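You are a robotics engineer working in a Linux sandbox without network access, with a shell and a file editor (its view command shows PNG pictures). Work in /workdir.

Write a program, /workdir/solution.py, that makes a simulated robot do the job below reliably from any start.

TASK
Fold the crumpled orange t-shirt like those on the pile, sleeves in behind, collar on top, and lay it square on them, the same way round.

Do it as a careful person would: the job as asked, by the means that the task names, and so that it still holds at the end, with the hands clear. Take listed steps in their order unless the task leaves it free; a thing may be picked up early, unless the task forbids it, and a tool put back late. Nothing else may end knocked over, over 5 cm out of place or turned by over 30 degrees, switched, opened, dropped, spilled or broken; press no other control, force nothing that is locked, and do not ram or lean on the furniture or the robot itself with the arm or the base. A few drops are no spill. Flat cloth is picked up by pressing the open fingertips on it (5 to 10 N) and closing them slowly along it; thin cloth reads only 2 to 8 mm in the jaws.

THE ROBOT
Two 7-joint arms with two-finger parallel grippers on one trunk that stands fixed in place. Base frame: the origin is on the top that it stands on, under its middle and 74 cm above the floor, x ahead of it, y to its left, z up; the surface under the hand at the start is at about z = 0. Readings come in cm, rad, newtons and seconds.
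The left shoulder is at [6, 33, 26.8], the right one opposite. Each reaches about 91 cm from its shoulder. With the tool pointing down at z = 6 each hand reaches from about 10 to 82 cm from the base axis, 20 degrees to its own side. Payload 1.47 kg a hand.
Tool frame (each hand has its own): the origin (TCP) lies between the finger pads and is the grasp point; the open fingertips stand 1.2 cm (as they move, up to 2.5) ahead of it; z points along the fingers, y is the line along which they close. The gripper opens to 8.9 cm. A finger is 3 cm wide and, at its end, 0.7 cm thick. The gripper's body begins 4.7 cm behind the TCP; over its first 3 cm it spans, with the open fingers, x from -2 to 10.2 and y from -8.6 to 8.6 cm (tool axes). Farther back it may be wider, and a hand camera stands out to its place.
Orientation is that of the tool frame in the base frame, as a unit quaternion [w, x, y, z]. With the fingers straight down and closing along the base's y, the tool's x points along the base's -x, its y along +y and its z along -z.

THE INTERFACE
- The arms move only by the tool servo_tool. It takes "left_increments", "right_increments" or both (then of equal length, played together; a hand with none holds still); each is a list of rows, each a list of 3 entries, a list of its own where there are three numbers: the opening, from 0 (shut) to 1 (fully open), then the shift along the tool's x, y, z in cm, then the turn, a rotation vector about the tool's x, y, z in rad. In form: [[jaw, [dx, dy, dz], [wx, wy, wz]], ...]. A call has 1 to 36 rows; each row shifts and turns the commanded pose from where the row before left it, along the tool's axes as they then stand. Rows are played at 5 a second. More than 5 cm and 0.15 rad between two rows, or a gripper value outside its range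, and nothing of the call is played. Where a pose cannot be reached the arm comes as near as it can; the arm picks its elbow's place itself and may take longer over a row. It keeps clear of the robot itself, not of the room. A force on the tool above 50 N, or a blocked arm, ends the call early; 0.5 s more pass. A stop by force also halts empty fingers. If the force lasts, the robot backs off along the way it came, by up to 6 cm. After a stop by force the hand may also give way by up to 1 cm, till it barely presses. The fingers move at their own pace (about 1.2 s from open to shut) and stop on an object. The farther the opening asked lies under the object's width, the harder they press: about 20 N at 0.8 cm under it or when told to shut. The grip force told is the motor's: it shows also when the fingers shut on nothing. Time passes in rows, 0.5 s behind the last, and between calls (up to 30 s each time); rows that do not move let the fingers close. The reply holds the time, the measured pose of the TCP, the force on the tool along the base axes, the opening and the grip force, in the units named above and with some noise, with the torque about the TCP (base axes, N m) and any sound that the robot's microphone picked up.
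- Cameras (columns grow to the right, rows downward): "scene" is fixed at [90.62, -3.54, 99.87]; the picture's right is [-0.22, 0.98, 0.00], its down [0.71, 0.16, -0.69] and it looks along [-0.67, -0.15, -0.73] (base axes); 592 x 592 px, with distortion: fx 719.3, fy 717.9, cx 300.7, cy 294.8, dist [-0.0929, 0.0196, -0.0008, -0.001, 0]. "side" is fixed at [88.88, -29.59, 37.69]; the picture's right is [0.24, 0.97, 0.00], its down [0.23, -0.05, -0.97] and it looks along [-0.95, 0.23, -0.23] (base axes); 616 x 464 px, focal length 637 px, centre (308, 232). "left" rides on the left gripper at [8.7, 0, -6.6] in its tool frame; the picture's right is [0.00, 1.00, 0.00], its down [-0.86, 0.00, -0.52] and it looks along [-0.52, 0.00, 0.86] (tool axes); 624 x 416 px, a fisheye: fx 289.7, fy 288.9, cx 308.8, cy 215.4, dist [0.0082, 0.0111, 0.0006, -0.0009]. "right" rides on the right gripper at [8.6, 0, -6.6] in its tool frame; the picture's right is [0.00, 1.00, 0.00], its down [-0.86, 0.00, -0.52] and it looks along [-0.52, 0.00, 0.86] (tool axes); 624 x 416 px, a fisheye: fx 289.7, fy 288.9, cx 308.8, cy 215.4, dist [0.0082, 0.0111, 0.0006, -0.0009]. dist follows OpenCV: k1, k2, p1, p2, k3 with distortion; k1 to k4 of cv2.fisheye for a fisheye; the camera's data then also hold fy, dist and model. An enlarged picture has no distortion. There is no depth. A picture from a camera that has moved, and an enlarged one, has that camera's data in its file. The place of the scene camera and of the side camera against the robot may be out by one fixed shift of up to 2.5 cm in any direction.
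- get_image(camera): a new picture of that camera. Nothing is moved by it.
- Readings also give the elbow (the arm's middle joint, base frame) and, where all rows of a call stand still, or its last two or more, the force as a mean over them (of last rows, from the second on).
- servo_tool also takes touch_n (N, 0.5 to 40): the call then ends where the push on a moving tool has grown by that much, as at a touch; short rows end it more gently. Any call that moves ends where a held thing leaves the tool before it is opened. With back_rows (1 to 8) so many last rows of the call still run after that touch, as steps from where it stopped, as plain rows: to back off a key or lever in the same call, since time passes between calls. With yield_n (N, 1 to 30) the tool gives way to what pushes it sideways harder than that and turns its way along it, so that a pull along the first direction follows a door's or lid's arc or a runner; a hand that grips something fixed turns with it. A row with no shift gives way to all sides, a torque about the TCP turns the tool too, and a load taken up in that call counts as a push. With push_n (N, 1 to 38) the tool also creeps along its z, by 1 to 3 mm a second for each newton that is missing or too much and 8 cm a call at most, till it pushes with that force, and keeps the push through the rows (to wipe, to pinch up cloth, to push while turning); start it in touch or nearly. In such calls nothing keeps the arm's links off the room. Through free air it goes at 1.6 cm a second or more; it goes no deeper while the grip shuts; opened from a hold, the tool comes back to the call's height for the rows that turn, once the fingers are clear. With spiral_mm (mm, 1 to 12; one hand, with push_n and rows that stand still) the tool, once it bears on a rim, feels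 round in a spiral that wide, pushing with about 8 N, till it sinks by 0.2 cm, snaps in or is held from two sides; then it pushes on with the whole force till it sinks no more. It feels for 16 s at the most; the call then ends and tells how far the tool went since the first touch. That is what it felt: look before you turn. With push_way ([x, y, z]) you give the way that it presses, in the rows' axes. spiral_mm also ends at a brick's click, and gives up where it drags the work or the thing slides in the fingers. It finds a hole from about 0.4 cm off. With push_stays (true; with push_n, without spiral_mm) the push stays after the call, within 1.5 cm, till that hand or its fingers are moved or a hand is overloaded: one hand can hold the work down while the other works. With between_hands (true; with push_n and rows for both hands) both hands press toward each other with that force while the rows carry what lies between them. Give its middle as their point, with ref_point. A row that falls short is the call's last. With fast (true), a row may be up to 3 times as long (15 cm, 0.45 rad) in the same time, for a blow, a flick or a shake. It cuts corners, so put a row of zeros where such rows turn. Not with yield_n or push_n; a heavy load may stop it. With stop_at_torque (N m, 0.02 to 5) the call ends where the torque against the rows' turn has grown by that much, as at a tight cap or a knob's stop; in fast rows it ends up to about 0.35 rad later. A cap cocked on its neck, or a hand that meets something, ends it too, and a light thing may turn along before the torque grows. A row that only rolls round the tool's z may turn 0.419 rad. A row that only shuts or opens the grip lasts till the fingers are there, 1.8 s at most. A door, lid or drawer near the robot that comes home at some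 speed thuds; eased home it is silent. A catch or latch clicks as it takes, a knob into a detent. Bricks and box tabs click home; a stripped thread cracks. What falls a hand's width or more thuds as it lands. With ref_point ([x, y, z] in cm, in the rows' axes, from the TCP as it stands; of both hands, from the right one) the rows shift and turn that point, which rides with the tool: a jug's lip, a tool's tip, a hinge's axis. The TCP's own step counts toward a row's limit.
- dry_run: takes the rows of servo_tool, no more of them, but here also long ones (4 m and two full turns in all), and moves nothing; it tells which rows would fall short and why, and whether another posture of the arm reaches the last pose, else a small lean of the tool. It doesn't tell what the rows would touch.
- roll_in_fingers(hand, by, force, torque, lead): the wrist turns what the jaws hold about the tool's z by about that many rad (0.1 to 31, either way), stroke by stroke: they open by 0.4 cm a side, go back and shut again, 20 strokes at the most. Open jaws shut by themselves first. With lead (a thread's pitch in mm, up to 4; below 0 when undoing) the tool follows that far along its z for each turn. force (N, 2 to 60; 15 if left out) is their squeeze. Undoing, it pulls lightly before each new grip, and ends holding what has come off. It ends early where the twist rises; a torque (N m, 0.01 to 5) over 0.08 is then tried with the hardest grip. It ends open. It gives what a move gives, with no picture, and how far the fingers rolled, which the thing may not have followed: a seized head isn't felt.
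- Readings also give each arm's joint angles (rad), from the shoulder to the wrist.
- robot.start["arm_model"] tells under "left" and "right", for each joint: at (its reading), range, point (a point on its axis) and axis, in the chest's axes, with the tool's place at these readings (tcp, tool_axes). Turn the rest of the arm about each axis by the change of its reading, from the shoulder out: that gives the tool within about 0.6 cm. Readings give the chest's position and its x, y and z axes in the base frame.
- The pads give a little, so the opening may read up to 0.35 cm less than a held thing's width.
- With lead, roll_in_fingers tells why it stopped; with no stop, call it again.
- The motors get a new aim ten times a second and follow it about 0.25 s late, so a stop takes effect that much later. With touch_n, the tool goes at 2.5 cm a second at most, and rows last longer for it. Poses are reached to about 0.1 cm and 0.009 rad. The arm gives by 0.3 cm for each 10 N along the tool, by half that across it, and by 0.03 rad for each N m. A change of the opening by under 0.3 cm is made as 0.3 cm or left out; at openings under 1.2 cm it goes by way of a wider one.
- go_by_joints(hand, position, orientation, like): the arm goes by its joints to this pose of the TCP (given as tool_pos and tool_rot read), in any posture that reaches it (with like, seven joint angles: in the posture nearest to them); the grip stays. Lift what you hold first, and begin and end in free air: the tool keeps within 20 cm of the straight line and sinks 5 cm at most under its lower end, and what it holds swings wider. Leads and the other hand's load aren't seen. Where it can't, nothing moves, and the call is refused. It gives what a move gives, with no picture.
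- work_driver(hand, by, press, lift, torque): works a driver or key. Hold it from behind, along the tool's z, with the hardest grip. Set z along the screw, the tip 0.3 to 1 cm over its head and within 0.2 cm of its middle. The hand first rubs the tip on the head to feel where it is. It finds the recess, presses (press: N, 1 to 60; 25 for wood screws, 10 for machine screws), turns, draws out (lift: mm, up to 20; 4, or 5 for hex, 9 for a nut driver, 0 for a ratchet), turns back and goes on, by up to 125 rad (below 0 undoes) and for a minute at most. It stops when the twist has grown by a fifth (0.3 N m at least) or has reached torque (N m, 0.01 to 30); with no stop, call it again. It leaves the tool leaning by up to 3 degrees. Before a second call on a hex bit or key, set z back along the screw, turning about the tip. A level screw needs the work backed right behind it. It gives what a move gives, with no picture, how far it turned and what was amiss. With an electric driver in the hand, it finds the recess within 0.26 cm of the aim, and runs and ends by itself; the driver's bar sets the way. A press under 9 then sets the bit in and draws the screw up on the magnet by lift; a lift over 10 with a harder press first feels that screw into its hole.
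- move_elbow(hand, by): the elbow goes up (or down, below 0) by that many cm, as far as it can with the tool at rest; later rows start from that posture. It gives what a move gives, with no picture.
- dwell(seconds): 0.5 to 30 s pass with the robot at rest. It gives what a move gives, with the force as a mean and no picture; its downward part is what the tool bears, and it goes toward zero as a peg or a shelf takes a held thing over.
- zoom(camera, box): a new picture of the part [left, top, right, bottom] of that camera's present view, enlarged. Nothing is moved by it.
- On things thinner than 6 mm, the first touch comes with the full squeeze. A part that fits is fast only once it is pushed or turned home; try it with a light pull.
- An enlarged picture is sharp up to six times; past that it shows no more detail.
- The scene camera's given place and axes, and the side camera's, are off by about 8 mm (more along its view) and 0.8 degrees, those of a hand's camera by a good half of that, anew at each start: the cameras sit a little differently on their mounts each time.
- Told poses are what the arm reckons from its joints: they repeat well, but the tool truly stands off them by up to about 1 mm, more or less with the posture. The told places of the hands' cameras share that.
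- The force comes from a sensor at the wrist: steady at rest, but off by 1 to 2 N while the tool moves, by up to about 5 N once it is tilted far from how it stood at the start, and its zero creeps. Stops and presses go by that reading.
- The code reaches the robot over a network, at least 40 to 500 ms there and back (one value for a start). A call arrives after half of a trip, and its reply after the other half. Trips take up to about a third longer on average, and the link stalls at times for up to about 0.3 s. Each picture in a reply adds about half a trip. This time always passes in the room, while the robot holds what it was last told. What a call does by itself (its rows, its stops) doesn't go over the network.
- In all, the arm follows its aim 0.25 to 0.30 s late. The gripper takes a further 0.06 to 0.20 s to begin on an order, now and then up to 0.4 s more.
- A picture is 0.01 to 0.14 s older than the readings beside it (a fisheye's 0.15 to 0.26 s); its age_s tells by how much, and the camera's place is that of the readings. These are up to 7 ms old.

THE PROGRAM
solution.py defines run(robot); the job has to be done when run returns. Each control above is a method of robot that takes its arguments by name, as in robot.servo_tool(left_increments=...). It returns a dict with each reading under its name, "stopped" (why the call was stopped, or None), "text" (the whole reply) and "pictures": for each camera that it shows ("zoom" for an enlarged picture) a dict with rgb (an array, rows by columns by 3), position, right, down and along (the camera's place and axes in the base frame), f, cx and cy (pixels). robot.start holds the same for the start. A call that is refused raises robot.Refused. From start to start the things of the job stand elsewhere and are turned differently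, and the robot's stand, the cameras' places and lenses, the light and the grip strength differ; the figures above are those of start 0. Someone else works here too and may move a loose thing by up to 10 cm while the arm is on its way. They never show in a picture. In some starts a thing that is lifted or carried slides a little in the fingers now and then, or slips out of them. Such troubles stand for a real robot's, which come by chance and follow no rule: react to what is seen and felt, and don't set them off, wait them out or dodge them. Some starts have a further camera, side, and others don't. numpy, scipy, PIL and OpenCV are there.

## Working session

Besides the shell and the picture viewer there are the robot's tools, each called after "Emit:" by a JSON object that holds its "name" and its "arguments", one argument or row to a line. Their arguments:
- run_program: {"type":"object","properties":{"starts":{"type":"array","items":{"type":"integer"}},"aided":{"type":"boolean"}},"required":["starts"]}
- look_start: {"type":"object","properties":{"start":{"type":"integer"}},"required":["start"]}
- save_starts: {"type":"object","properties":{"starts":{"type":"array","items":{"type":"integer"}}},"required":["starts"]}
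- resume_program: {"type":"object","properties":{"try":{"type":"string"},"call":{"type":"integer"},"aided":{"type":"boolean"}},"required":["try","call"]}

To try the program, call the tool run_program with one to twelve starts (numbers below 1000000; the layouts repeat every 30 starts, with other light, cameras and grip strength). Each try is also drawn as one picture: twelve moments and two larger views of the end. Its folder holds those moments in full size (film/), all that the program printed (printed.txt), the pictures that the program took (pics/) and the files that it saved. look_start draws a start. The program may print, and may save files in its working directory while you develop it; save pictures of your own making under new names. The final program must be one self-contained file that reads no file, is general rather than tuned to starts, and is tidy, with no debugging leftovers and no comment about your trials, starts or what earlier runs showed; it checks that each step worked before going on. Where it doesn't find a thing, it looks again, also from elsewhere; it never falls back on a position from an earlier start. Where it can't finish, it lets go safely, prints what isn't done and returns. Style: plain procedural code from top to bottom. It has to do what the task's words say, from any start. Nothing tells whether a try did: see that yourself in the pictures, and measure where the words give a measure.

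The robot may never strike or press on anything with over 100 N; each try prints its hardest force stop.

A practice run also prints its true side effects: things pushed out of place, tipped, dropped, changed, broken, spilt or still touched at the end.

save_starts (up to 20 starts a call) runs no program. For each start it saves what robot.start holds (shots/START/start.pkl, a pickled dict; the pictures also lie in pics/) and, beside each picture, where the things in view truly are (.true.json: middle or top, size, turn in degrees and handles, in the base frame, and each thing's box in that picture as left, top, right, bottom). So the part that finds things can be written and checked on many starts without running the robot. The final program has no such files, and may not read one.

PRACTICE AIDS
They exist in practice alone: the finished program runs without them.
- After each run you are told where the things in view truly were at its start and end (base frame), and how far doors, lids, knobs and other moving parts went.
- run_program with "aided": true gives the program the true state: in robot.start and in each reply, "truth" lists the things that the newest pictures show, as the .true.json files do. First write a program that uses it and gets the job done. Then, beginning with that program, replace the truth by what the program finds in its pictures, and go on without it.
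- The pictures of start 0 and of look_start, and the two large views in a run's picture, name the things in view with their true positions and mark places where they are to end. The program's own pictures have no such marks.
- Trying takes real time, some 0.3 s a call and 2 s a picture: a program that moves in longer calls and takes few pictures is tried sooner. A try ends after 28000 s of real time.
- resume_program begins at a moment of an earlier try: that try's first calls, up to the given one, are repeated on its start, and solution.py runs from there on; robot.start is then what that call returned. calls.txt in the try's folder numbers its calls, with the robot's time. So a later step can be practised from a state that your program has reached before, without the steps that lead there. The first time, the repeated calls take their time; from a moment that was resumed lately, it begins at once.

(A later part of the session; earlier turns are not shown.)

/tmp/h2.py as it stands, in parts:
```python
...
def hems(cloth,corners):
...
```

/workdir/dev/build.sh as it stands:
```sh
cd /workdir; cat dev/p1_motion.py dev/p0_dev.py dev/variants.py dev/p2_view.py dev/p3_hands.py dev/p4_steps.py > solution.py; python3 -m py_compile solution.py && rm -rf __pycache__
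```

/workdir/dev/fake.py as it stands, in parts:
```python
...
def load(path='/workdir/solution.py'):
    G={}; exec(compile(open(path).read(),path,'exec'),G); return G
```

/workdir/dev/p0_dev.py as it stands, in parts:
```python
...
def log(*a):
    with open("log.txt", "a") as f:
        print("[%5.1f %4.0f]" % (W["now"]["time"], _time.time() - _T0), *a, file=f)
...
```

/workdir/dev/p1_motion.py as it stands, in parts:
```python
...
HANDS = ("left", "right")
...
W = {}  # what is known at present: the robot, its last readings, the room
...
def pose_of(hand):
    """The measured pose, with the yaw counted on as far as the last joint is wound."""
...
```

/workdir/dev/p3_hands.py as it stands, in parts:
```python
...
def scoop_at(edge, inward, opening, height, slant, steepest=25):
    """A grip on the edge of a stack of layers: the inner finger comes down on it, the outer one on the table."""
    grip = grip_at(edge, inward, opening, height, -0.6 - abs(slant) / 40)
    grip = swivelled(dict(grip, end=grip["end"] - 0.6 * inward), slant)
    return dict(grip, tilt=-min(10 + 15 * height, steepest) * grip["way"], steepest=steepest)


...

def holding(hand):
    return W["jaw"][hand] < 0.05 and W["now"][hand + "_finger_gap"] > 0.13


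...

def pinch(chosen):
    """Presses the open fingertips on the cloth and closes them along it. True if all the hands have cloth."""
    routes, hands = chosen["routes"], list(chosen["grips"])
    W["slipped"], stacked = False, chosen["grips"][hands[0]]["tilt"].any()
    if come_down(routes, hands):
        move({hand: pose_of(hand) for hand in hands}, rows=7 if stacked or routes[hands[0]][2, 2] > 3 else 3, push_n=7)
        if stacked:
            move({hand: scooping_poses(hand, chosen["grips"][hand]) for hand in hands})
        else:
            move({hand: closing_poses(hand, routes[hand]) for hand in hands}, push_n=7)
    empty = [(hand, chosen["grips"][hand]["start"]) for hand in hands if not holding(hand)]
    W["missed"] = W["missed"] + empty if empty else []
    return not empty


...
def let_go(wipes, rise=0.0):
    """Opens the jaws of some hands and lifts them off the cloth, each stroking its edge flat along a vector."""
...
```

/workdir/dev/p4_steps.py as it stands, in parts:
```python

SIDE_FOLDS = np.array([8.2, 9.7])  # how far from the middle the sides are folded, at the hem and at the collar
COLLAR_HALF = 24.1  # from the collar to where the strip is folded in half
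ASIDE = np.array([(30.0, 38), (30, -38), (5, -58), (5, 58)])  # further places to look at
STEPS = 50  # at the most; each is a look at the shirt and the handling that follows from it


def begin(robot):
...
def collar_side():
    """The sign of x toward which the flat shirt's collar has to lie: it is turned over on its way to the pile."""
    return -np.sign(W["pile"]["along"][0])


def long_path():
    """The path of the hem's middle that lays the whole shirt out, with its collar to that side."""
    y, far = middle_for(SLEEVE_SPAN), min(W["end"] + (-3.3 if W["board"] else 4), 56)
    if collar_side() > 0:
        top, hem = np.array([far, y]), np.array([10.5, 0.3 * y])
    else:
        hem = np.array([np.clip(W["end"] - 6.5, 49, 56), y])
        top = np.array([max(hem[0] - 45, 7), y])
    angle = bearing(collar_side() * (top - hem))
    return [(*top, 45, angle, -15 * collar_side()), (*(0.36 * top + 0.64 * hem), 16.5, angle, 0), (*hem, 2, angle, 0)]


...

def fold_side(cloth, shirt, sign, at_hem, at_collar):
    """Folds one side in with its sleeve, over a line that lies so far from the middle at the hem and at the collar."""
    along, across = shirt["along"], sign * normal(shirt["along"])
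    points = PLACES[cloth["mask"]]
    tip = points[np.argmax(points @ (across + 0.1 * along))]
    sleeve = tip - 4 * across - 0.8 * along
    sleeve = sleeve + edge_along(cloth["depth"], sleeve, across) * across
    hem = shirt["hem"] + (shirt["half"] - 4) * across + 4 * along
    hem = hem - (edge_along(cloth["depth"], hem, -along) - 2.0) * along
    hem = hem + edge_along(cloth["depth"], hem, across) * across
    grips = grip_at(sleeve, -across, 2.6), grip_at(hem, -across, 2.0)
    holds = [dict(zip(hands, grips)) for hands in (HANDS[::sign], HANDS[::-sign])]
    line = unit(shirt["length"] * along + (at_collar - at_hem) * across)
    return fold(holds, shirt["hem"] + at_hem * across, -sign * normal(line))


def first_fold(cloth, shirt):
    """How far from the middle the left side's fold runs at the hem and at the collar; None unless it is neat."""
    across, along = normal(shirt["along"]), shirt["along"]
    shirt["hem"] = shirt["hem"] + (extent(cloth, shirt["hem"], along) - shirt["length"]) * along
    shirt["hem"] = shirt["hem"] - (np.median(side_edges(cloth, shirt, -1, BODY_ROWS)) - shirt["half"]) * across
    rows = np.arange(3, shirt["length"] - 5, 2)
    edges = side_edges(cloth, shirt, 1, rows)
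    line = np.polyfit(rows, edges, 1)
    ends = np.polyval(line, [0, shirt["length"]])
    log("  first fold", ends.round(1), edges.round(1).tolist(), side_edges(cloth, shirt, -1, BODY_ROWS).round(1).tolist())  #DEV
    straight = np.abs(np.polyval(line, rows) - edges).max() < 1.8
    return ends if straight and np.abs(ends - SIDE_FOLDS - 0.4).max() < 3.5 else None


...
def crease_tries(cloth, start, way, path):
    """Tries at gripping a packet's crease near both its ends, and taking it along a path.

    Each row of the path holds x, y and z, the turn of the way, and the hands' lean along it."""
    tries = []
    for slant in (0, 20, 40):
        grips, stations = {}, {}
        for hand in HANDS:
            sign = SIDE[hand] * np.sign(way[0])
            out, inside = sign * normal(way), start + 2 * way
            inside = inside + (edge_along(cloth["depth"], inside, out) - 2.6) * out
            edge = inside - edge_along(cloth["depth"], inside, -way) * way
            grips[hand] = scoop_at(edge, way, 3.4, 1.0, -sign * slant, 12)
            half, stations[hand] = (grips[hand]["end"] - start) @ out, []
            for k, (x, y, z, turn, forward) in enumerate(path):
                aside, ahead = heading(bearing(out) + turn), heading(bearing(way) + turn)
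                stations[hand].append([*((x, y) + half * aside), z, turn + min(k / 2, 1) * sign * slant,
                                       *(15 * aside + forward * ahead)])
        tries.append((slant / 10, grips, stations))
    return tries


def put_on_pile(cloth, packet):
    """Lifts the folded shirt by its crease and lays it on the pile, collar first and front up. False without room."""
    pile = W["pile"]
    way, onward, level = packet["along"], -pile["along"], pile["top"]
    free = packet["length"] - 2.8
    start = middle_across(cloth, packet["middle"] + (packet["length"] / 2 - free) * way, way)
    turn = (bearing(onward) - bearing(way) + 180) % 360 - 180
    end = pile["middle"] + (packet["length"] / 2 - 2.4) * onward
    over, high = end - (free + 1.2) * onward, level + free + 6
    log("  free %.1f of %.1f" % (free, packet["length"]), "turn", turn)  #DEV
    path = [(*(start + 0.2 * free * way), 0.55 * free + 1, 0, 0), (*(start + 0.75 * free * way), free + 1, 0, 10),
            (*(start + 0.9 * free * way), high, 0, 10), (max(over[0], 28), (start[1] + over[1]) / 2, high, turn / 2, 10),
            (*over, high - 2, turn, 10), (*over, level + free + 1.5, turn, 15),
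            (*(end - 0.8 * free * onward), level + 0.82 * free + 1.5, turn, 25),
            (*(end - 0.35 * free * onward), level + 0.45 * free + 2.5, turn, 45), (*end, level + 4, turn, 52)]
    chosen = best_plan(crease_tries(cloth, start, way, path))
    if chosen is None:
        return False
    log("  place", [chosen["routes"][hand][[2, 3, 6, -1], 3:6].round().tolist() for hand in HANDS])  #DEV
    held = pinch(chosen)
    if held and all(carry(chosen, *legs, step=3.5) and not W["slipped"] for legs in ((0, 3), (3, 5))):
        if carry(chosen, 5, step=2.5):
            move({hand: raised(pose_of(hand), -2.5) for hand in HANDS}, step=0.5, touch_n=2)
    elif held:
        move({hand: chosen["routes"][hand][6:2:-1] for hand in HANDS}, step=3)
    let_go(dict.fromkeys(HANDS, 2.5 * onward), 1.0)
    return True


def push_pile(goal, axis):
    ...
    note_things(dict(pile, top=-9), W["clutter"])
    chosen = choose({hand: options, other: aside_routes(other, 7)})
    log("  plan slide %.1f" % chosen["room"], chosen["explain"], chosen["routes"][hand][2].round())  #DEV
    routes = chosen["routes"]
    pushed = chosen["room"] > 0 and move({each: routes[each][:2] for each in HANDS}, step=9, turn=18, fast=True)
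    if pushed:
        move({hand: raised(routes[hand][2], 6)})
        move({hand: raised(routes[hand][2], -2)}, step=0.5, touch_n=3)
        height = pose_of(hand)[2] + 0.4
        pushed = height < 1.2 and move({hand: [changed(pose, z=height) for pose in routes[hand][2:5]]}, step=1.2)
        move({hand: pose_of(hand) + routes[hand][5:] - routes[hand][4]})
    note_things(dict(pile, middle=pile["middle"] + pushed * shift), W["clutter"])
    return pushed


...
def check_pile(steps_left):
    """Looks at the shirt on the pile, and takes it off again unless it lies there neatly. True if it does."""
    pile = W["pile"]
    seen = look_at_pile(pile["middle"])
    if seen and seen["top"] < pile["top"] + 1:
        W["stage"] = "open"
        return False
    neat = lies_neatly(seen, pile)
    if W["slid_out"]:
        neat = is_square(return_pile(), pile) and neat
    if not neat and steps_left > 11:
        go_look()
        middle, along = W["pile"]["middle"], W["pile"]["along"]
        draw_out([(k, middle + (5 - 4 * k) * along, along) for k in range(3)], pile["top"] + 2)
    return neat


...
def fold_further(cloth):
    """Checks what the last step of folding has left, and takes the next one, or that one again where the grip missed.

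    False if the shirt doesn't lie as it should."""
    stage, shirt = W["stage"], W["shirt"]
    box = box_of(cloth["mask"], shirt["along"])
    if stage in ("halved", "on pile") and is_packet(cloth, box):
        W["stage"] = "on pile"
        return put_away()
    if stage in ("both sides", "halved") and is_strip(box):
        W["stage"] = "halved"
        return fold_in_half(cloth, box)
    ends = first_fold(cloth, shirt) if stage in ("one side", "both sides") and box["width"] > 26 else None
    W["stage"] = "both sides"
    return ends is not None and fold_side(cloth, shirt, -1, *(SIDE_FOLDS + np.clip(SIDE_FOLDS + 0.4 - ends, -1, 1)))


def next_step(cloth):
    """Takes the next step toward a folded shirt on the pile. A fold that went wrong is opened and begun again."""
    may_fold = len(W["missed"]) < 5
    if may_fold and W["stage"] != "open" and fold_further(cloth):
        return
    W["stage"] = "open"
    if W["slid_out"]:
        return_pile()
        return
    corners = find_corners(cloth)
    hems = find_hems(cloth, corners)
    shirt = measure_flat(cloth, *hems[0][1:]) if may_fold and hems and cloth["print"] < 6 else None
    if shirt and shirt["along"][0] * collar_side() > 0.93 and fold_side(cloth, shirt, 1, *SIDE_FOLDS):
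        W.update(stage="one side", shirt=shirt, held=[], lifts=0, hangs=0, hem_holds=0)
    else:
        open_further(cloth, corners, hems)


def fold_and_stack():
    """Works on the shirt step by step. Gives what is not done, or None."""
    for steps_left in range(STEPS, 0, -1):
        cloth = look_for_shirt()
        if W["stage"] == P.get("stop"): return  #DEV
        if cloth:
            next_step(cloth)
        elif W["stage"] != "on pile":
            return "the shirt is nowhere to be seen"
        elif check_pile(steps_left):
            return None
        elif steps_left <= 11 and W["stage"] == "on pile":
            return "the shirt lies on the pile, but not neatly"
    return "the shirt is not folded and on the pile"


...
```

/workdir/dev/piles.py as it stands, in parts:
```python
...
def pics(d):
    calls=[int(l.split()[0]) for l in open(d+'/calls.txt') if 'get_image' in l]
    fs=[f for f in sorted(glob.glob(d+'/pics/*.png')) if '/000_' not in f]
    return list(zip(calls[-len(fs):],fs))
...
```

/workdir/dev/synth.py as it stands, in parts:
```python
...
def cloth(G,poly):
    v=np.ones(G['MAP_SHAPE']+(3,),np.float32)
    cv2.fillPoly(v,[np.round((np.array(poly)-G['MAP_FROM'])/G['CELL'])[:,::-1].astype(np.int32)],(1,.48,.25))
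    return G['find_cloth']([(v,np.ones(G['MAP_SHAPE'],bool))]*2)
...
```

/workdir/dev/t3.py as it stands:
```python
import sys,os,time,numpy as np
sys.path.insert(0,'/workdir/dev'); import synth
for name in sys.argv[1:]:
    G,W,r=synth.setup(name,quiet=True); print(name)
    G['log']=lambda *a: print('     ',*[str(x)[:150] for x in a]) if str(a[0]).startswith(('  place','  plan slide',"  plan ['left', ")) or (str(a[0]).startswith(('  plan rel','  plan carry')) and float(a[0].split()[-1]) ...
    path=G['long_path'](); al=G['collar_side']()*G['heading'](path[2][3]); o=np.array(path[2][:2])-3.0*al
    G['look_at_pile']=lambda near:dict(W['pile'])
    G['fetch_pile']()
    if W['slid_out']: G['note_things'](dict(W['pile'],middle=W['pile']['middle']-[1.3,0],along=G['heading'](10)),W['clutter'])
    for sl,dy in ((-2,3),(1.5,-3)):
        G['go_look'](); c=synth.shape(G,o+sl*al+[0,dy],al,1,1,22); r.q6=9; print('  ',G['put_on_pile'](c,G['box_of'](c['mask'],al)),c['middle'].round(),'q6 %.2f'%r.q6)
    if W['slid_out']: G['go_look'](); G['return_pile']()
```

```bash
cd /workdir; python3 - <<'E'
import re
p=open('dev/p4_steps.py').read()
def rep(a,b,n=1):
    global p
    assert p.count(a)==n,(a,p.count(a))
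    p=p.replace(a,b)
rep('''SIDE_FOLDS = np.array([8.2, 9.7])  # how far from the middle the sides are folded, at the hem and at the collar
''','')
rep('''STEPS = 50  # at the most; each is a look at the shirt and the handling that follows from it
''','''STEPS = 50  # at the most; each is a look at the shirt and the handling that follows from it
STEPS_TO_REFOLD = 13  # with fewer left, a shirt that lies on the pile is left there
''')
rep('''def fold_side(cloth, shirt, sign, at_hem, at_collar):''','''def side_folds():
    """How far from the middle the sides are folded, at the hem and at the collar."""
    return np.array([8.2, 9.7] if collar_side() > 0 else [8.7, 9.3])


def fold_side(cloth, shirt, sign, at_hem, at_collar):''')
rep('np.abs(ends - SIDE_FOLDS - 0.4)','np.abs(ends - side_folds() - 0.4)')
rep('''    W["stage"] = "both sides"
    return ends is not None and fold_side(cloth, shirt, -1, *(SIDE_FOLDS + np.clip(SIDE_FOLDS + 0.4 - ends, -1, 1)))''',
'''    W["stage"], folds = "both sides", side_folds()
    return ends is not None and fold_side(cloth, shirt, -1, *(folds + np.clip(folds + 0.4 - ends, -1, 1)))''')
rep('fold_side(cloth, shirt, 1, *SIDE_FOLDS)','fold_side(cloth, shirt, 1, *side_folds())')
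rep('scoop_at(edge, way, 3.4, 1.0, -sign * slant, 12)','scoop_at(edge, way, 3.8, 1.0, -sign * slant, 12)')
rep('free = packet["length"] - 2.8','free = packet["length"] - 3.1')
rep('(packet["length"] / 2 - 2.4) * onward','(packet["length"] / 2 - 2.7) * onward')
rep('''    path = [(*(start + 0.2 * free * way), 0.55 * free + 1, 0, 0), (*(start + 0.75 * free * way), free + 1, 0, 10),
            (*(start + 0.9 * free * way), high, 0, 10), (max(over[0], 28), (start[1] + over[1]) / 2, high, turn / 2, 10),
            (*over, high - 2, turn, 10), (*over, level + free + 1.5, turn, 15),''',
'''    lifted = [np.maximum(start + share * free * way, (15, -np.inf)) for share in (0.2, 0.75, 0.9)]
    path = [(*lifted[0], 0.55 * free + 1, 0, 0), (*lifted[1], free + 1, 0, 10), (*lifted[2], high, 0, 10),
            (max(over[0], 28), (start[1] + over[1]) / 2, high, turn / 2, 10),
            (*over, high - 2, turn, 10), (*over, level + free + 1.5, turn, 15),''')
rep('''        height = pose_of(hand)[2] + 0.4
        pushed = height < 1.2 and''','''        height = pose_of(hand)[2] + 0.8
        pushed = height < 1.6 and''')
rep('np.clip(W["end"] - 6.5, 49, 56)','np.clip(W["end"] - 6.5, 49, 54)')
rep('steps_left > 11','steps_left > STEPS_TO_REFOLD')
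rep('steps_left <= 11','steps_left <= STEPS_TO_REFOLD')
open('dev/p4_steps.py','w').write(p)
E
sh dev/build.sh
ls -d tries/* runs/* 2>/dev/null | tail -5; ls; cat dev/front.py; cat dev/piles.py; nproc
```

```text
runs/044_start54
runs/044_start55
runs/044_start56
runs/044_start57
runs/044_start58
dev
pics
runs
shots
solution.py
start0
"""front.py RUN scale [starts]: the looks of the unfolding, with the step taken from each."""
import sys,glob,cv2,numpy as np,re
run=sys.argv[1]; sc=float(sys.argv[2]); only=[int(a) for a in sys.argv[3:]]; ims=[]
num=lambda d:int(d.split('start')[-1].split('_')[0]); n=int(2000/(260*sc))
for d in sorted(glob.glob(f'/workdir/runs/{run}_*'),key=num):
    if only and num(d) not in only: continue
    for part in open(d+'/log.txt').read().split('LOOK ')[1:]:
        k=int(part.split()[0]); ops=re.findall(r'\] OP (\w+)',part)
        if not ops and part.split()[1]!='open': continue
        im=cv2.imread(glob.glob(d+'/v%02d_*.png'%k)[0])[:,15:275]
        for m in re.findall(r'l \[([-\d.]+), ([-\d.]+), [^\]]*\] g([\d.]+)[^\n]*? r \[([-\d.]+), ([-\d.]+), [^\]]*\] g([\d.]+)',part):
            m=list(map(float,m))
            if m[2]<1.5 and m[5]<1.5 and ops and ops[0]!='draw_out':
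                for (x,y),c in ((m[:2],(255,0,0)),(m[3:5],(0,160,0))): cv2.circle(im,(int((y+80)*4)-180,int((x+25)*4)-100),5,c,-1)
                break
        w=re.findall(r'stretched ([\d.]+)',part); h=re.findall(r'hems \[\(np.float64\(([\d.]+)',part)
        im=cv2.resize(im,None,fx=sc,fy=sc,interpolation=cv2.INTER_AREA)
        cv2.putText(im,'%d/%d %s w%s h%s'%(num(d),k,'+'.join(o[:4] for o in ops),w[0][:2] if w else '',h[0] if h else ''),(2,11),0,0.42,(255,0,0),1); ims.append(im)
while len(ims)%n: ims.append(ims[0]*0)
cv2.imwrite('/workdir/dev/a.png',np.vstack([np.hstack(ims[i:i+n]) for i in range(0,len(ims),n)]))
"""piles.py RUN: the packet before each placing and the pile after it."""
import sys,glob,cv2,numpy as np,re,os
sys.path.insert(0,'/workdir/dev'); from big import view; from cam import load
num=lambda d:int(d.split('start')[-1].split('_')[0]); S=float(os.environ.get('S',0.12))
def pics(d):
    calls=[int(l.split()[0]) for l in open(d+'/calls.txt') if 'get_image' in l]
    fs=[f for f in sorted(glob.glob(d+'/pics/*.png')) if '/000_' not in f]
    return list(zip(calls[-len(fs):],fs))
if __name__=='__main__':
  ims=[]
  for d in sorted(glob.glob('/workdir/runs/'+sys.argv[1]+'*'),key=num):
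    if sys.argv[2:] and str(num(d)) not in sys.argv[2:]: continue
    L=open(d+'/log.txt').read().split('\n'); allp=pics(d); pile=None; last=None
    for i,l in enumerate(L):
        m=re.search(r"\] pile \{'middle': (\[[^\]]*\])",l)
        if m: pile=np.array(eval(m.group(1)))
        m=re.search(r"LOOK (\d+) (halved|on_pile) area (\d+) print \d+ call (\d+) (\{'middle': (\[[^\]]*\]))?",l)
        if m and int(m.group(3))>0: last=(int(m.group(4)),np.array(eval(m.group(6))))
        elif m:
            n=int(m.group(4)); after=[f for k,f in allp if k>n][:2]
            f=[f for k,f in allp if k<=last[0]][-2]; c=last[1]
            ims.append(view(load(f),1.5,c[0]-17,c[0]+17,c[1]-16,c[1]+16,S))
            for f in after[:1]:
                im=view(load(f),6,pile[0]-17,pile[0]+17,pile[1]-16,pile[1]+16,S)
                px=lambda p:(int((p[1]-pile[1]+16)/S),int((p[0]-pile[0]+17)/S))
                cv2.rectangle(im,px(pile-[11.3,10.2]),px(pile+[11.3,10.2]),(255,0,0),1)
                cv2.putText(im,'%d L%s'%(num(d),m.group(1)),(5,25),0,.6,(255,0,0),2); ims.append(im)
  n=int(os.environ.get('N',6))
  while len(ims)%n: ims.append(ims[0]*0)
  cv2.imwrite('/workdir/dev/a.png',np.vstack([np.hstack([j[:ims[0].shape[0]-1,:ims[0].shape[1]-1] for j in ims[i:i+n]]) for i in range(0,len(ims),n)]))
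2
```

```bash
cd /workdir; cat dev/synth.py | head -80
```

```text
import sys,os,time,numpy as np,cv2
sys.path.insert(0,'/workdir/dev'); import fake
os.makedirs('/tmp/f',exist_ok=True); os.chdir('/tmp/f')
LAY={'A32':(0,50.8,False,(30.7,32.1),None),'A42':(13,50.8,False,(30.7,42.1),None),'B53':(5,53.7,True,(4.3,-57.1),(17.5,26.75)),'B58':(4,58.3,True,(9.3,-52.1),(22.7,30.5)),'B63':(6,63.6,True,(14.3,-57.1),(28.5,25.5)),'B63b':(19,63.6,True,(14.3,-52.1),(28.7,31.7))}
def layout(sid):
    s=sid%30; return 'B53' if s in(5,12) else 'B58' if s in (4,11,17,22) else 'B63' if s in (6,9,18,19,20,25) else 'A42' if s in (13,14,15,16,24,26,29) else 'A32'
def setup(name,quiet=False):
    G=fake.load(); W=G['W']; sid,end,board,pile,bk=LAY[name]
    G['log']=(lambda *a: print('     ',*a) if (str(a[0]).startswith(('  plan','  back','  pile','  fi','OP','  rolls')) and not quiet and not (str(a[0]).startswith(('  back','  plan rel','  plan carry')) and float(a[0].split()[-1])>1.5)) else None); G["keep"]=lambda *a:None; W["kept"]=0; G['truth_now']=lambda:''
    r=fake.Fake(G,sid); G['begin'](r); W['end']=end; W['board']=board; W['walls']=[-200,end] if board else [-18,200]; W['step']=0
    cl=np.mgrid[bk[0]+3:47:6j,bk[1]+3:41:3j].reshape(2,-1).T if bk else np.zeros((0,2))
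    G['note_things']({'middle':np.array(pile),'along':np.array([1.,0])*(1 if board else -1),'width':20.8,'length':23,'top':4.1},cl)
    G['P'].update(eval(os.environ.get('PP','{}')))
    G['go_look'](); return G,W,r
def cloth(G,poly):
    v=np.ones(G['MAP_SHAPE']+(3,),np.float32)
    cv2.fillPoly(v,[np.round((np.array(poly)-G['MAP_FROM'])/G['CELL'])[:,::-1].astype(np.int32)],(1,.48,.25))
    return G['find_cloth']([(v,np.ones(G['MAP_SHAPE'],bool))]*2)
H=[(16.4,1),(16.4,27.3),(19.5,26.2),(24.3,34.7),(15.2,41),(5.9,45.2)]
def shape(G,origin,along,left,right,v0=1):
    side=lambda f:H if not f else [(9.9,v0),(10.5,43),(5.9,45.2)]
    pts=side(left)+[(0,43.9)]+[(-u,v) for u,v in side(right)[::-1]]
    return cloth(G,np.array(origin)+np.array(pts)@np.array([G['normal'](along),along],float))
if __name__=='__main__':
  for name in sys.argv[2:] or LAY:
    G,W,r=setup(name); print(name,W['span']); what=sys.argv[1]
    def t(label,f):
        t0=time.time(); a=W['now']['time']; r.worst=0; r.q6=9; r.sw=0; ok=f(); G['go_look'](); print('  ',label,ok,W['stage'],'cpu %.1f sim %.1f miss %.1f q6 %.2f q3 %.1f'%(time.time()-t0,W['now']['time']-a,r.worst,r.q6,r.sw))
    path=G['long_path'](); al=G['collar_side']()*G['heading'](path[2][3]); o=np.array(path[2][:2])-3.0*al
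    print('  hem',o.round(1),'along',al.round(2))
    G['look_at_pile']=lambda p:None
    if 'f' in what:
        for k,c in enumerate((shape(G,o,al,0,0),shape(G,o,al,1,0),shape(G,o,al,1,1))): t('fold%d'%k,lambda:G['next_step'](c))
    if 'h' in what:
        for sl in (0,3):
            c=shape(G,o+sl*al,al,1,1); t('half%d'%sl,lambda:G['fold_in_half'](c,G['box_of'](c['mask'],al)))
    if 'p' in what:
        home=W['pile']; goal=G['place_in_reach'](W['pile']); print(goal)
        if goal is not None:
            if 's' in what: t('out',lambda:G['slide_pile'](dict(home,middle=goal),(0,1))); print(W['pile']['middle'])
            else: G['note_things'](dict(home,middle=goal),W['clutter'])
        W['hem half']=19.0
        for sl in (-2,2):
            c=shape(G,o+sl*al,al,1,1,20.2); t('place%d'%sl,lambda:G['put_on_pile'](c,G['box_of'](c['mask'],al)))
        if 'k' in what:
            p=W['pile']; n=np.sign(p['along'][0])*G['normal'](p['along'])
            t('tuck',lambda:G['tuck_in']({h:{'by':2,'out':G['SIDE'][h]*n,'at':p['middle']+5*p['along']+10.3*G['SIDE'][h]*n} for h in G['HANDS']},4.1))
        if goal is not None and 's' in what: t('back',lambda:G['slide_pile'](home,(1,0))); print(W['pile']['middle'])
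        if 'o' in what:
            pile=W['pile']; t('off',lambda:G['draw_out']([(k, pile["middle"] + (5 - 4 * k) * pile["along"], pile["along"]) for k in range(3)], pile["top"] + 2))
    def hem(c,show):
        G['print_shows']=lambda:show; W['stage']='open'; W['hem_holds']=0
        k=G['find_corners'](c); return G['open_further'](c,k,G['find_hems'](c,k))
    if 'r' in what: t('relay',lambda:hem(shape(G,o,al,0,0),False))
    if 't' in what:
        y=G['middle_for'](54); e=min(W['end']-3,50)
        T=cloth(G,[(e,y-16.5),(e,y+16.5),(27,y+16.5),(23,y+26),(18,y+16),(18,y-16),(23,y-26),(27,y-16.5)])
        t('T',lambda:hem(T,False))
        for c0 in (T,shape(G,o,al,0,0)):
            c0=dict(c0,area=1200)
            t('turn',lambda:hem(c0,True))
            if not W['turned']: print('NO TURN'); continue
            a,b=W['turned']; s=np.sign(a[1]+b[1])
            c=cloth(G,[a,b,b+[0,-22*s],a+[0,-22*s]]); t('repick',lambda:hem(c,False))
```

```bash
cd /workdir; (python3 dev/t3.py B53 B58 > /tmp/t3a.txt 2>&1 &) ; python3 - <<'E'
import glob,re
num=lambda d:int(d.split('start')[-1].split('_')[0])
for run in ('043','044'):
  for d in sorted(glob.glob('/workdir/runs/%s_*'%run),key=num):
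    L=open(d+'/log.txt').read().split('\n')
    for i,l in enumerate(L):
        if '  place [' in l or '  half [' in l:
            g=[re.findall(r' g([\d.]+)',x) for x in L[i+1:i+14]]
            g=[x for x in g if x]
            print(run,num(d),'place' if 'place' in l else 'half ',g[3:7])
E
```

```text
043 30 half  [['0.47', '0.47'], ['0.40', '0.36'], ['0.40', '0.40'], ['4.01', '4.01']]
043 30 place [['1.77', '1.96'], ['3.95', '3.95'], ['8.87', '8.83'], ['8.87', '8.83']]
043 30 place [['0.72', '0.80'], ['0.51', '0.65'], ['0.47', '0.65'], ['0.47', '0.61']]
043 32 half  [['0.72', '0.64'], ['0.48', '0.36'], ['0.48', '0.36'], ['3.96', '3.96']]
043 32 place [['0.72', '0.80'], ['0.44', '0.56'], ['0.44', '0.56'], ['0.40', '0.52']]
043 35 half  [['0.43', '0.35'], ['0.20', '0.35'], ['0.20', '0.35'], ['4.02', '4.06']]
043 35 place [['0.70', '0.70'], ['0.47', '0.66'], ['0.43', '0.62'], ['0.39', '0.59']]
043 38 half  [['0.54', '0.31'], ['0.24', '0.24'], ['0.24', '0.24'], ['4.05', '4.05']]
043 38 place [['0.44', '0.68'], ['0.41', '0.48'], ['0.41', '0.44'], ['0.41', '0.44']]
043 39 half  [['0.36', '0.44'], ['0.36', '0.40'], ['0.32', '0.36'], ['4.03', '3.97']]
043 39 place [['0.76', '0.71'], ['0.71', '0.67'], ['0.71', '0.63'], ['0.67', '0.63']]
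043 41 half  [['0.40', '0.63'], ['0.40', '0.44'], ['0.40', '0.44'], ['3.99', '3.97']]
043 41 place [['0.80', '0.67'], ['0.71', '0.63'], ['0.71', '0.63'], ['0.71', '0.61']]
043 41 half  [['0.53', '0.40'], ['0.23', '0.36'], ['0.23', '0.36'], ['4.03', '3.97']]
043 41 place [['0.84', '0.67'], ['0.76', '0.63'], ['0.76', '0.63'], ['0.71', '0.61']]
043 43 half  [['0.65', '0.68'], ['0.49', '0.49'], ['0.49', '0.49'], ['3.95', '3.99']]
043 43 place [['0.76', '0.76'], ['0.72', '0.68'], ['0.68', '0.68'], ['0.68', '0.68']]
043 43 place [['0.80', '0.91'], ['0.76', '0.80'], ['0.76', '0.80'], ['0.76', '0.80']]
043 45 half  [['0.60', '0.60'], ['0.23', '0.52'], ['0.23', '0.52'], ['4.03', '4.00']]
043 45 place [['0.75', '0.75'], ['0.73', '0.68'], ['0.68', '0.68'], ['0.68', '0.68']]
043 46 half  [['0.59', '0.53'], ['0.53', '0.32'], ['0.53', '0.32'], ['4.05', '4.00']]
043 46 place [['0.88', '0.80'], ['0.80', '0.68'], ['0.80', '0.68'], ['0.77', '0.68']]
043 47 half  [['0.60', '0.40'], ['0.52', '0.36'], ['0.52', '0.36'], ['4.04', '3.96']]
043 47 place [['0.76', '0.64'], ['0.68', '0.60'], ['0.68', '0.60'], ['0.48', '0.56']]
043 47 half  [['0.52', '0.68'], ['0.40', '0.52'], ['0.40', '0.48'], ['4.00', '4.00']]
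043 47 place [['0.76', '0.72'], ['0.76', '0.68'], ['0.72', '0.68'], ['0.72', '0.64']]
043 49 half  [['0.47', '0.47'], ['0.44', '0.40'], ['0.44', '0.40'], ['4.05', '4.01']]
043 49 place [['0.76', '0.68'], ['0.72', '0.65'], ['0.72', '0.65'], ['0.72', '0.65']]
044 40 half  [['0.48', '0.61'], ['0.44', '0.54'], ['0.44', '0.54'], ['3.94', '3.94']]
044 40 place [['0.65', '0.71'], ['0.61', '0.65'], ['0.61', '0.65'], ['0.61', '0.61']]
044 42 half  [['0.45', '0.51'], ['0.39', '0.39'], ['0.45', '0.39'], ['4.05', '3.99']]
044 42 half  [['0.69', '0.27'], ['0.60', '0.27'], ['0.60', '0.27'], ['3.99', '3.96']]
044 42 place [['0.84', '0.69'], ['0.75', '0.63'], ['0.75', '0.63'], ['0.72', '0.63']]
044 48 half  [['0.45', '0.45'], ['0.39', '0.39'], ['0.39', '0.39'], ['3.99', '3.99']]
044 48 place [['0.72', '0.60'], ['0.63', '0.51'], ['0.63', '0.51'], ['0.60', '0.48']]
044 48 half  [['0.75', '0.27'], ['0.69', '0.27'], ['0.69', '0.27'], ['3.96', '3.96']]
044 50 half  [['0.59', '0.31'], ['0.36', '0.31'], ['0.36', '0.28'], ['4.03', '4.00']]
044 50 place [['0.73', '0.73'], ['0.45', '0.64'], ['0.39', '0.64'], ['0.39', '0.59']]
044 50 half  [['0.67', '0.48'], ['0.45', '0.39'], ['0.45', '0.39'], ['4.03', '4.00']]
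044 50 place [['0.59', '0.67'], ['0.45', '0.59'], ['0.39', '0.59'], ['0.39', '0.56']]
044 51 half  [['0.61', '0.55'], ['0.47', '0.32'], ['0.47', '0.32'], ['3.95', '4.05']]
044 51 place [['0.80', '0.68'], ['0.72', '0.51'], ['0.72', '0.51'], ['0.68', '0.47']]
044 52 half  [['0.63', '0.63'], ['0.48', '0.55'], ['0.48', '0.55'], ['3.96', '3.96']]
044 52 place [['0.70', '0.81'], ['0.67', '0.70'], ['0.67', '0.70'], ['0.63', '0.67']]
044 53 half  [['0.64', '0.56'], ['0.48', '0.28'], ['0.48', '0.28'], ['3.96', '3.96']]
044 53 place [['0.76', '0.84'], ['0.69', '0.69'], ['0.69', '0.69'], ['0.69', '0.69']]
044 54 half  [['0.59', '0.59'], ['0.47', '0.27'], ['0.47', '0.27'], ['4.02', '4.02']]
044 54 place [['0.86', '0.74'], ['0.74', '0.70'], ['0.74', '0.70'], ['0.70', '0.70']]
044 55 half  [['0.35', '0.12'], ['3.97', '4.00'], ['8.84', '8.87']]
044 55 half  [['0.41', '0.41'], ['0.41', '0.32'], ['0.35', '0.29'], ['4.03', '4.00']]
044 55 place [['0.23', '0.43'], ['0.23', '0.35'], ['0.23', '0.35'], ['0.23', '0.35']]
044 56 half  [['0.43', '0.43'], ['0.43', '0.40'], ['0.43', '0.40'], ['4.03', '4.00']]
044 56 place [['0.68', '0.79'], ['0.52', '0.68'], ['0.52', '0.68'], ['0.49', '0.68']]
044 57 half  [['0.49', '0.68'], ['0.23', '0.56'], ['0.23', '0.56'], ['4.03', '3.96']]
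044 57 place [['0.85', '0.85'], ['0.72', '0.76'], ['0.72', '0.76'], ['0.72', '0.72']]
044 58 half  [['0.63', '0.59'], ['0.48', '0.55'], ['0.48', '0.55'], ['4.00', '3.96']]
044 58 place [['0.78', '0.85'], ['0.70', '0.78'], ['0.70', '0.78'], ['0.67', '0.70']]
```

```bash
cd /workdir; python3 - <<'E'
p=open('dev/p3_hands.py').read()
def rep(a,b,n=1):
    global p
    assert p.count(a)==n,(a,p.count(a))
    p=p.replace(a,b)
rep('''def holding(hand):
    return W["jaw"][hand] < 0.05 and W["now"][hand + "_finger_gap"] > 0.13
''','''def holding(hand, thickness):
    return W["jaw"][hand] < 0.05 and W["now"][hand + "_finger_gap"] > thickness
''')
rep('''def pinch(chosen):
    """Presses the open fingertips on the cloth and closes them along it. True if all the hands have cloth."""''',
'''def pinch(chosen, thickness=0.13):
    """Presses the open fingertips on the cloth and closes them along it. True if all the hands hold that much."""''')
rep('if not holding(hand)]','if not holding(hand, thickness)]')
open('dev/p3_hands.py','w').write(p)
p=open('dev/p4_steps.py').read()
rep('    held = pinch(chosen)\n','    held = pinch(chosen, 0.4)\n')
rep('let_go(dict.fromkeys(HANDS, 2.5 * onward), 1.0)','let_go(dict.fromkeys(HANDS, 2.5 * held * onward), 1.0)')
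open('dev/p4_steps.py','w').write(p)
E
grep -n holding dev/p[1-4]_[a-z]*.py | grep -v _old | head; sh dev/build.sh; cat dev/fake.py | head -30; cat dev/cam.py | head -30; cat /tmp/t3a.txt
```

```text
dev/p3_hands.py:117:def holding(hand, thickness):
dev/p3_hands.py:159:    empty = [(hand, chosen["grips"][hand]["start"]) for hand in hands if not holding(hand, thickness)]
"""Kinematic stand-in for the robot, to shake out errors before a real try."""
import pickle, sys, json, os, numpy as np
from scipy.spatial.transform import Rotation as Rot
class Fake:
    class Refused(Exception): pass
    def __init__(s,G,sid):
        s.G=G; s.start=pickle.load(open(f'/workdir/shots/{sid}/start.pkl','rb'))
        s.start['truth']=json.load(open(f'/workdir/shots/{sid}/pics/000_scene.true.json'))['things']; s.now=dict(s.start); s.pics=None
    def servo_tool(s,**k):
        G=s.G; n=dict(s.now)
        if 'touch_n' in k and 'left_increments' in k and 'right_increments' in k:
            n_=int(np.clip(31.9-(G['pose_of']('left')[1]-G['pose_of']('right')[1]),2,5)); k={a:(b[:n_] if a.endswith('ments') else b) for a,b in k.items()}
        for h in G['HANDS']:
            rows=k.get(h+'_increments')
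            if not rows: continue
            assert len(rows)<=36
            if 'push_n' in k and all(np.linalg.norm(x[1])<1e-6 for x in rows):
                n[h+'_tool_pos']=list(np.array(n[h+'_tool_pos'])-[0,0,0.75])
            p=np.array(n[h+'_tool_pos'],float); r=Rot.from_quat(np.roll(n[h+'_tool_rot'],-1)); path=[]
            for j,d,w in rows:
                f=3 if k.get('fast') else 1
                assert np.linalg.norm(d)<=5*f and np.linalg.norm(w)<=0.15*f+1e-9 and 0<=j<=1,(d,w,j)
                p=p+r.apply(d); r=r*Rot.from_rotvec(w)
                up=r.apply([0,0,-1]); lean=up[:2]/max(np.hypot(*up[:2]),1e-9)*np.degrees(np.arccos(np.clip(up[2],-1,1)))
                a=Rot.from_rotvec(np.radians([lean[1],-lean[0],0])).apply(r.apply([0,1,0]))
                path.append(np.r_[p+r.apply([0,0,2.45]),np.degrees(np.arctan2(-a[0],a[1])),lean,j])
            q,miss=G['follow'](h,np.array(n[h+'_joint angles']),np.array(path)[None])
            s.worst=max(getattr(s,'worst',0),miss.max()); s.q6=min(getattr(s,'q6',9),q[0,:,5].min()); s.sw=max(getattr(s,'sw',0),abs(q[0,:,2]).max()); n[h+'_joint angles']=q[0,-1].tolist(); n[h+'_tool_pos']=p.tolist(); n[h+'_tool_rot']=np.roll(r.as_quat(),1).tolist(); n[h+'_finger_gap']=max(0.35,8.88*j); T=len(rows)*0.2+0.7
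        n['time']+=T; n['text']=''; n['stopped']='touch' if 'touch_n' in k else None; s.now=n; return n
    def go_by_joints(s,hand,position,orientation,like):
import numpy as np, cv2, json
def load(path):
    p=json.load(open(path[:-4]+'.json')); p={k:(np.array(v) if isinstance(v,list) else v) for k,v in p.items()}
    p['rgb']=cv2.imread(path)[:,:,::-1].copy(); return p
def project(pic,P):
    P=np.asarray(P,float); d=P-pic['position']
    x,y,z=d@pic['right'],d@pic['down'],d@pic['along']
    m=pic.get('model')
    if m=='fisheye':
        r=np.hypot(x,y)+1e-9; t=np.arctan2(r,z); k=pic['dist']
        s=t*(1+k[0]*t**2+k[1]*t**4+k[2]*t**6+k[3]*t**8)/r; a,b=x*s,y*s
    else:
        z=np.maximum(z,1e-3); a,b=x/z,y/z
        if m=='radial':
            k=pic['dist']; r2=np.minimum(a*a+b*b,2); s=1+k[0]*r2+k[1]*r2**2+k[4]*r2**3
            a,b=a*s+2*k[2]*a*b+k[3]*(r2+2*a*a),b*s+k[2]*(r2+2*b*b)+2*k[3]*a*b
    return np.stack([pic['cx']+pic['f']*a,pic['cy']+pic.get('fy',pic['f'])*b],-1)
def top(pic,x0=-25,x1=75,y0=-85,y1=85,res=0.2,z=0,grid=True):
    X,Y=np.meshgrid(np.arange(x0,x1,res),np.arange(y0,y1,res),indexing='ij')
    uv=project(pic,np.stack([X,Y,X*0+z],-1)).astype(np.float32)
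    im=cv2.remap(pic['rgb'],uv[...,0],uv[...,1],cv2.INTER_LINEAR)[:,:,::-1].copy()
    if grid:
        for x in range(int(np.ceil(x0/10))*10,int(x1),10):
            cv2.putText(im,str(x),(2,int((x-x0)/res)),0,0.4,(255,0,0),1)
            for y in range(int(np.ceil(y0/10))*10,int(y1),10):
                cv2.drawMarker(im,(int((y-y0)/res),int((x-x0)/res)),(255,0,0),cv2.MARKER_CROSS,5,1)
        for y in range(int(np.ceil(y0/10))*10,int(y1),10): cv2.putText(im,str(y),(int((y-y0)/res)-8,10),0,0.4,(255,0,0),1)
    return im
```

```bash
cd /workdir; cat > dev/hems2.py <<'E'
import sys,glob,cv2,numpy as np,re,pickle,os
sys.path.insert(0,'/workdir/dev'); import fake; from cam import load; from piles import pics,num
os.chdir('/tmp/f')
G=fake.load(); W=G['W']; G['log']=lambda *a:None
out=[]
for run in sys.argv[1:]:
  for d in sorted(glob.glob(f'/workdir/runs/{run}_*'),key=num):
    allp=pics(d)
    for part in open(d+'/log.txt').read().split('LOOK ')[1:]:
        m=re.match(r'(\d+) (\w+) area (\d+) print (\d+) call (\d+)',part)
        k,stage,area,pr,call=m.groups()
        if int(area)<1050 or stage!='open': continue
        st=pickle.load(open(d+'/state%02d.pkl'%int(k),'rb')); W.update(st)
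        fs=[f for c,f in allp if c<=int(call)][-2:]
        views=[G['top_view'](load(f),0.5) for f in fs]
        c=G['find_cloth'](views)
        if c is None: continue
        holes=[G['ndimage'].binary_fill_holes(G['orange'](v)&s)&~G['orange'](v)&(v[...,2]>0.55*v[...,0])&c['mask'] for v,s in views]
        im=G['show']((views[0][0]+views[1][0])/2)
        out.append(dict(name='%s/%d/%s'%(run,num(d),k),cloth=c,hole=holes[0]&holes[1],im=im,ops=re.findall(r'\] OP (\w+)',part),w=re.findall(r'stretched ([\d.]+)',part),hh=st['hem_holds'],turned=st['turned'] is not None,end=st['end'],board=st['board']))
pickle.dump(out,open('/tmp/hems.pkl','wb')); print(len(out))
E
time python3 dev/hems2.py 043 044; cat /tmp/t3a.txt
```

```text
73
real	0m13.620s
user	0m11.887s
sys	0m0.530s
```

```bash
cd /workdir; cat > dev/hems3.py <<'E'
import sys,cv2,numpy as np,pickle,os,re
sys.path.insert(0,'/workdir/dev'); import fake
os.chdir('/tmp/f')
G=fake.load(); W=G['W']; L=[]; G['log']=lambda *a:L.append(a)
ims=[]
for e in pickle.load(open('/tmp/hems.pkl','rb')):
    c=e['cloth']
    if c['print']<float(sys.argv[1]): continue
    W.update(end=e['end'],board=e['board'])
    k=G['find_corners'](c); L.clear(); hems=G['find_hems'](c,k)
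    im=e['im'].copy(); px=lambda p:(int((p[1]+80)*4),int((p[0]+25)*4))
    for t,_,s in k: cv2.circle(im,px(t),3,(0,0,0),-1)
    cand=L[0][1]
    for j,(m,a,b) in enumerate(cand[:2]): cv2.line(im,px(a),px(b),(0,0,255) if j==0 else (0,160,0),2 if m<3.15 else 1)
    if hems: cv2.line(im,px(hems[0][1]),px(hems[0][2]),(255,0,255),1)
    im=im[100:350,180:440][:,:,::-1].copy()
    cv2.putText(im,'%s %s w%s hh%d%s'%(e['name'][1:],'+'.join(o[:4] for o in e['ops']),e['w'][0][:2] if e['w'] else '',e['hh'],'T'*e['turned']),(2,12),0,0.45,(255,0,0),1)
    cv2.putText(im,'a%d p%d %s'%(c['area'],c['print'],[float(x[0]) for x in cand]),(2,244),0,0.45,(0,0,200),1); ims.append(im)
n=7
while len(ims)%n: ims.append(ims[0]*0)
cv2.imwrite('/workdir/dev/a.png',np.vstack([np.hstack(ims[i:i+n]) for i in range(0,len(ims),n)])); print(len(ims))
E
python3 dev/hems3.py 60; cat /tmp/t3a.txt
```

```text
7
```

View /workdir/dev/a.png

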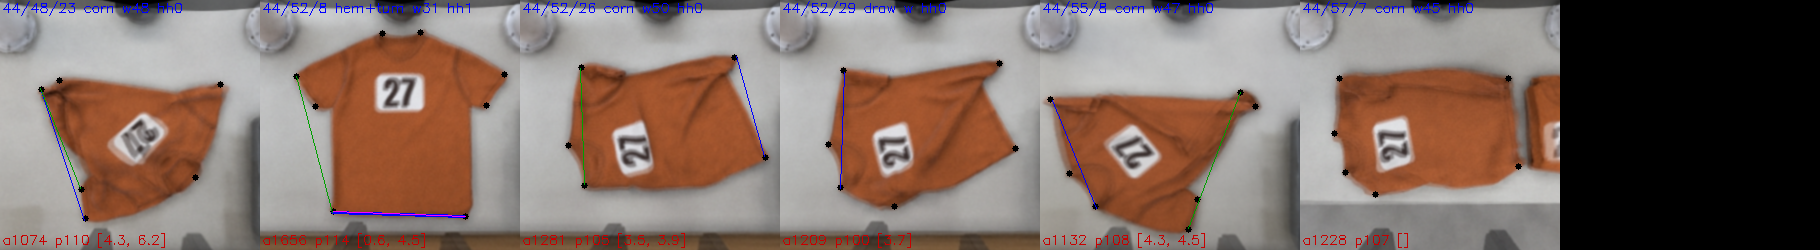

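```bash
cd /workdir; sed -i "s/if c\['print'\]<float(sys.argv\[1\]): continue/if not eval(sys.argv[1]): continue/" dev/hems3.py; python3 dev/hems3.py "c['print']<60 and e['ops']"; cat /tmp/t3a.txt
```

```text
35
B53
        plan slide 2.1 it3 bend 3.0 Rself 2.1@1 [-11. -59.   0.   0. -12.   0.   1.]
        plan slide 5.0 it0 bend 0.0  [ 30. -72.   0.  90.  -0. -12.   1.]
        plan ['left', 'right'] room 2.4 cost 3.9 it7 bend 26.8  tilts [9, 22]
        plan ['left', 'right'] room -6.4 cost 21.0 it1 bend 2.2 Rjoints -0.3@12 Rself 1.5@12 = -6.4@12 tilts [2, 3]
        place [[[90.0, 0.0, 10.0], [90.0, 12.0, 10.0], [90.0, -9.0, 12.0], [100.0, -27.0, 40.0]], [[90.0, -0.0, -22.0], [90.0, 12.0, -22.0], [90.0, -10.0, -21.0], [
   True [21. -0.] q6 0.30
        plan ['left', 'right'] room 2.0 cost 4.7 it7 bend 26.8 = 2.0@12 tilts [8, 22]
        plan ['left', 'right'] room 2.0 cost 6.5 it8 bend 26.2 Rjoints 2.0@2 tilts [7, 18]
        place [[[90.0, 0.0, 9.0], [90.0, 12.0, 9.0], [90.0, -14.0, 24.0], [100.0, -35.0, 47.0]], [[90.0, -0.0, -23.0], [90.0, 12.0, -23.0], [90.0, -0.0, -5.0], [100
   True [17. -6.] q6 0.24
        plan slide 2.4 it1 bend 0.6  [ 29. -18.   0. 270.   0.  14.   1.]
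        plan slide 2.5 it4 bend 6.2  [ 45. -59.   0.   0.   2.  -0.   1.]
B58
        plan slide 1.3 it7 bend 5.2 Rself 1.3@1 [ -6. -54.   0. 180. -11.   0.   1.]
        plan slide 5.0 it0 bend 0.0  [ 31. -67.   0.  90.  -0. -12.   1.]
        plan ['left', 'right'] room -3.4 cost 13.9 it4 bend 11.7 = -3.4@12 tilts [10, 14]
        plan ['left', 'right'] room 1.9 cost 6.3 it8 bend 20.1 Rjoints 1.9@5 tilts [9, 16]
        plan ['left', 'right'] room 0.4 cost 13.3 it6 bend 39.1 Ljoints 0.4@2 = 0.6@12 tilts [19, 10]
        place [[[110.0, -3.0, 9.0], [110.0, 8.0, 13.0], [90.0, -7.0, 7.0], [100.0, -23.0, 25.0]], [[70.0, -6.0, -16.0], [70.0, 6.0, -20.0], [90.0, -4.0, -29.0], [10
   True [23.  3.] q6 0.26
        plan ['left', 'right'] room 0.4 cost 7.7 it8 bend 23.8 = 0.4@12 tilts [9, 21]
        plan ['left', 'right'] room -0.6 cost 11.2 it7 bend 17.7 = -0.6@12 tilts [7, 14]
        plan ['left', 'right'] room -0.1 cost 12.1 it8 bend 18.5 Rself 1.9@2 = -0.1@12 tilts [7, 3]
        place [[[90.0, 0.0, 10.0], [90.0, 12.0, 10.0], [90.0, -8.0, 20.0], [100.0, -34.0, 39.0]], [[90.0, -0.0, -21.0], [90.0, 12.0, -21.0], [90.0, -11.0, -12.0], [
   True [20. -3.] q6 0.29
        plan slide 3.0 it0 bend 0.0  [ 30. -18.   0. 270.   0.  12.   1.]
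        plan slide 3.3 it0 bend 0.0  [ 45. -56.   0.   0.  12.  -0.   1.]
```

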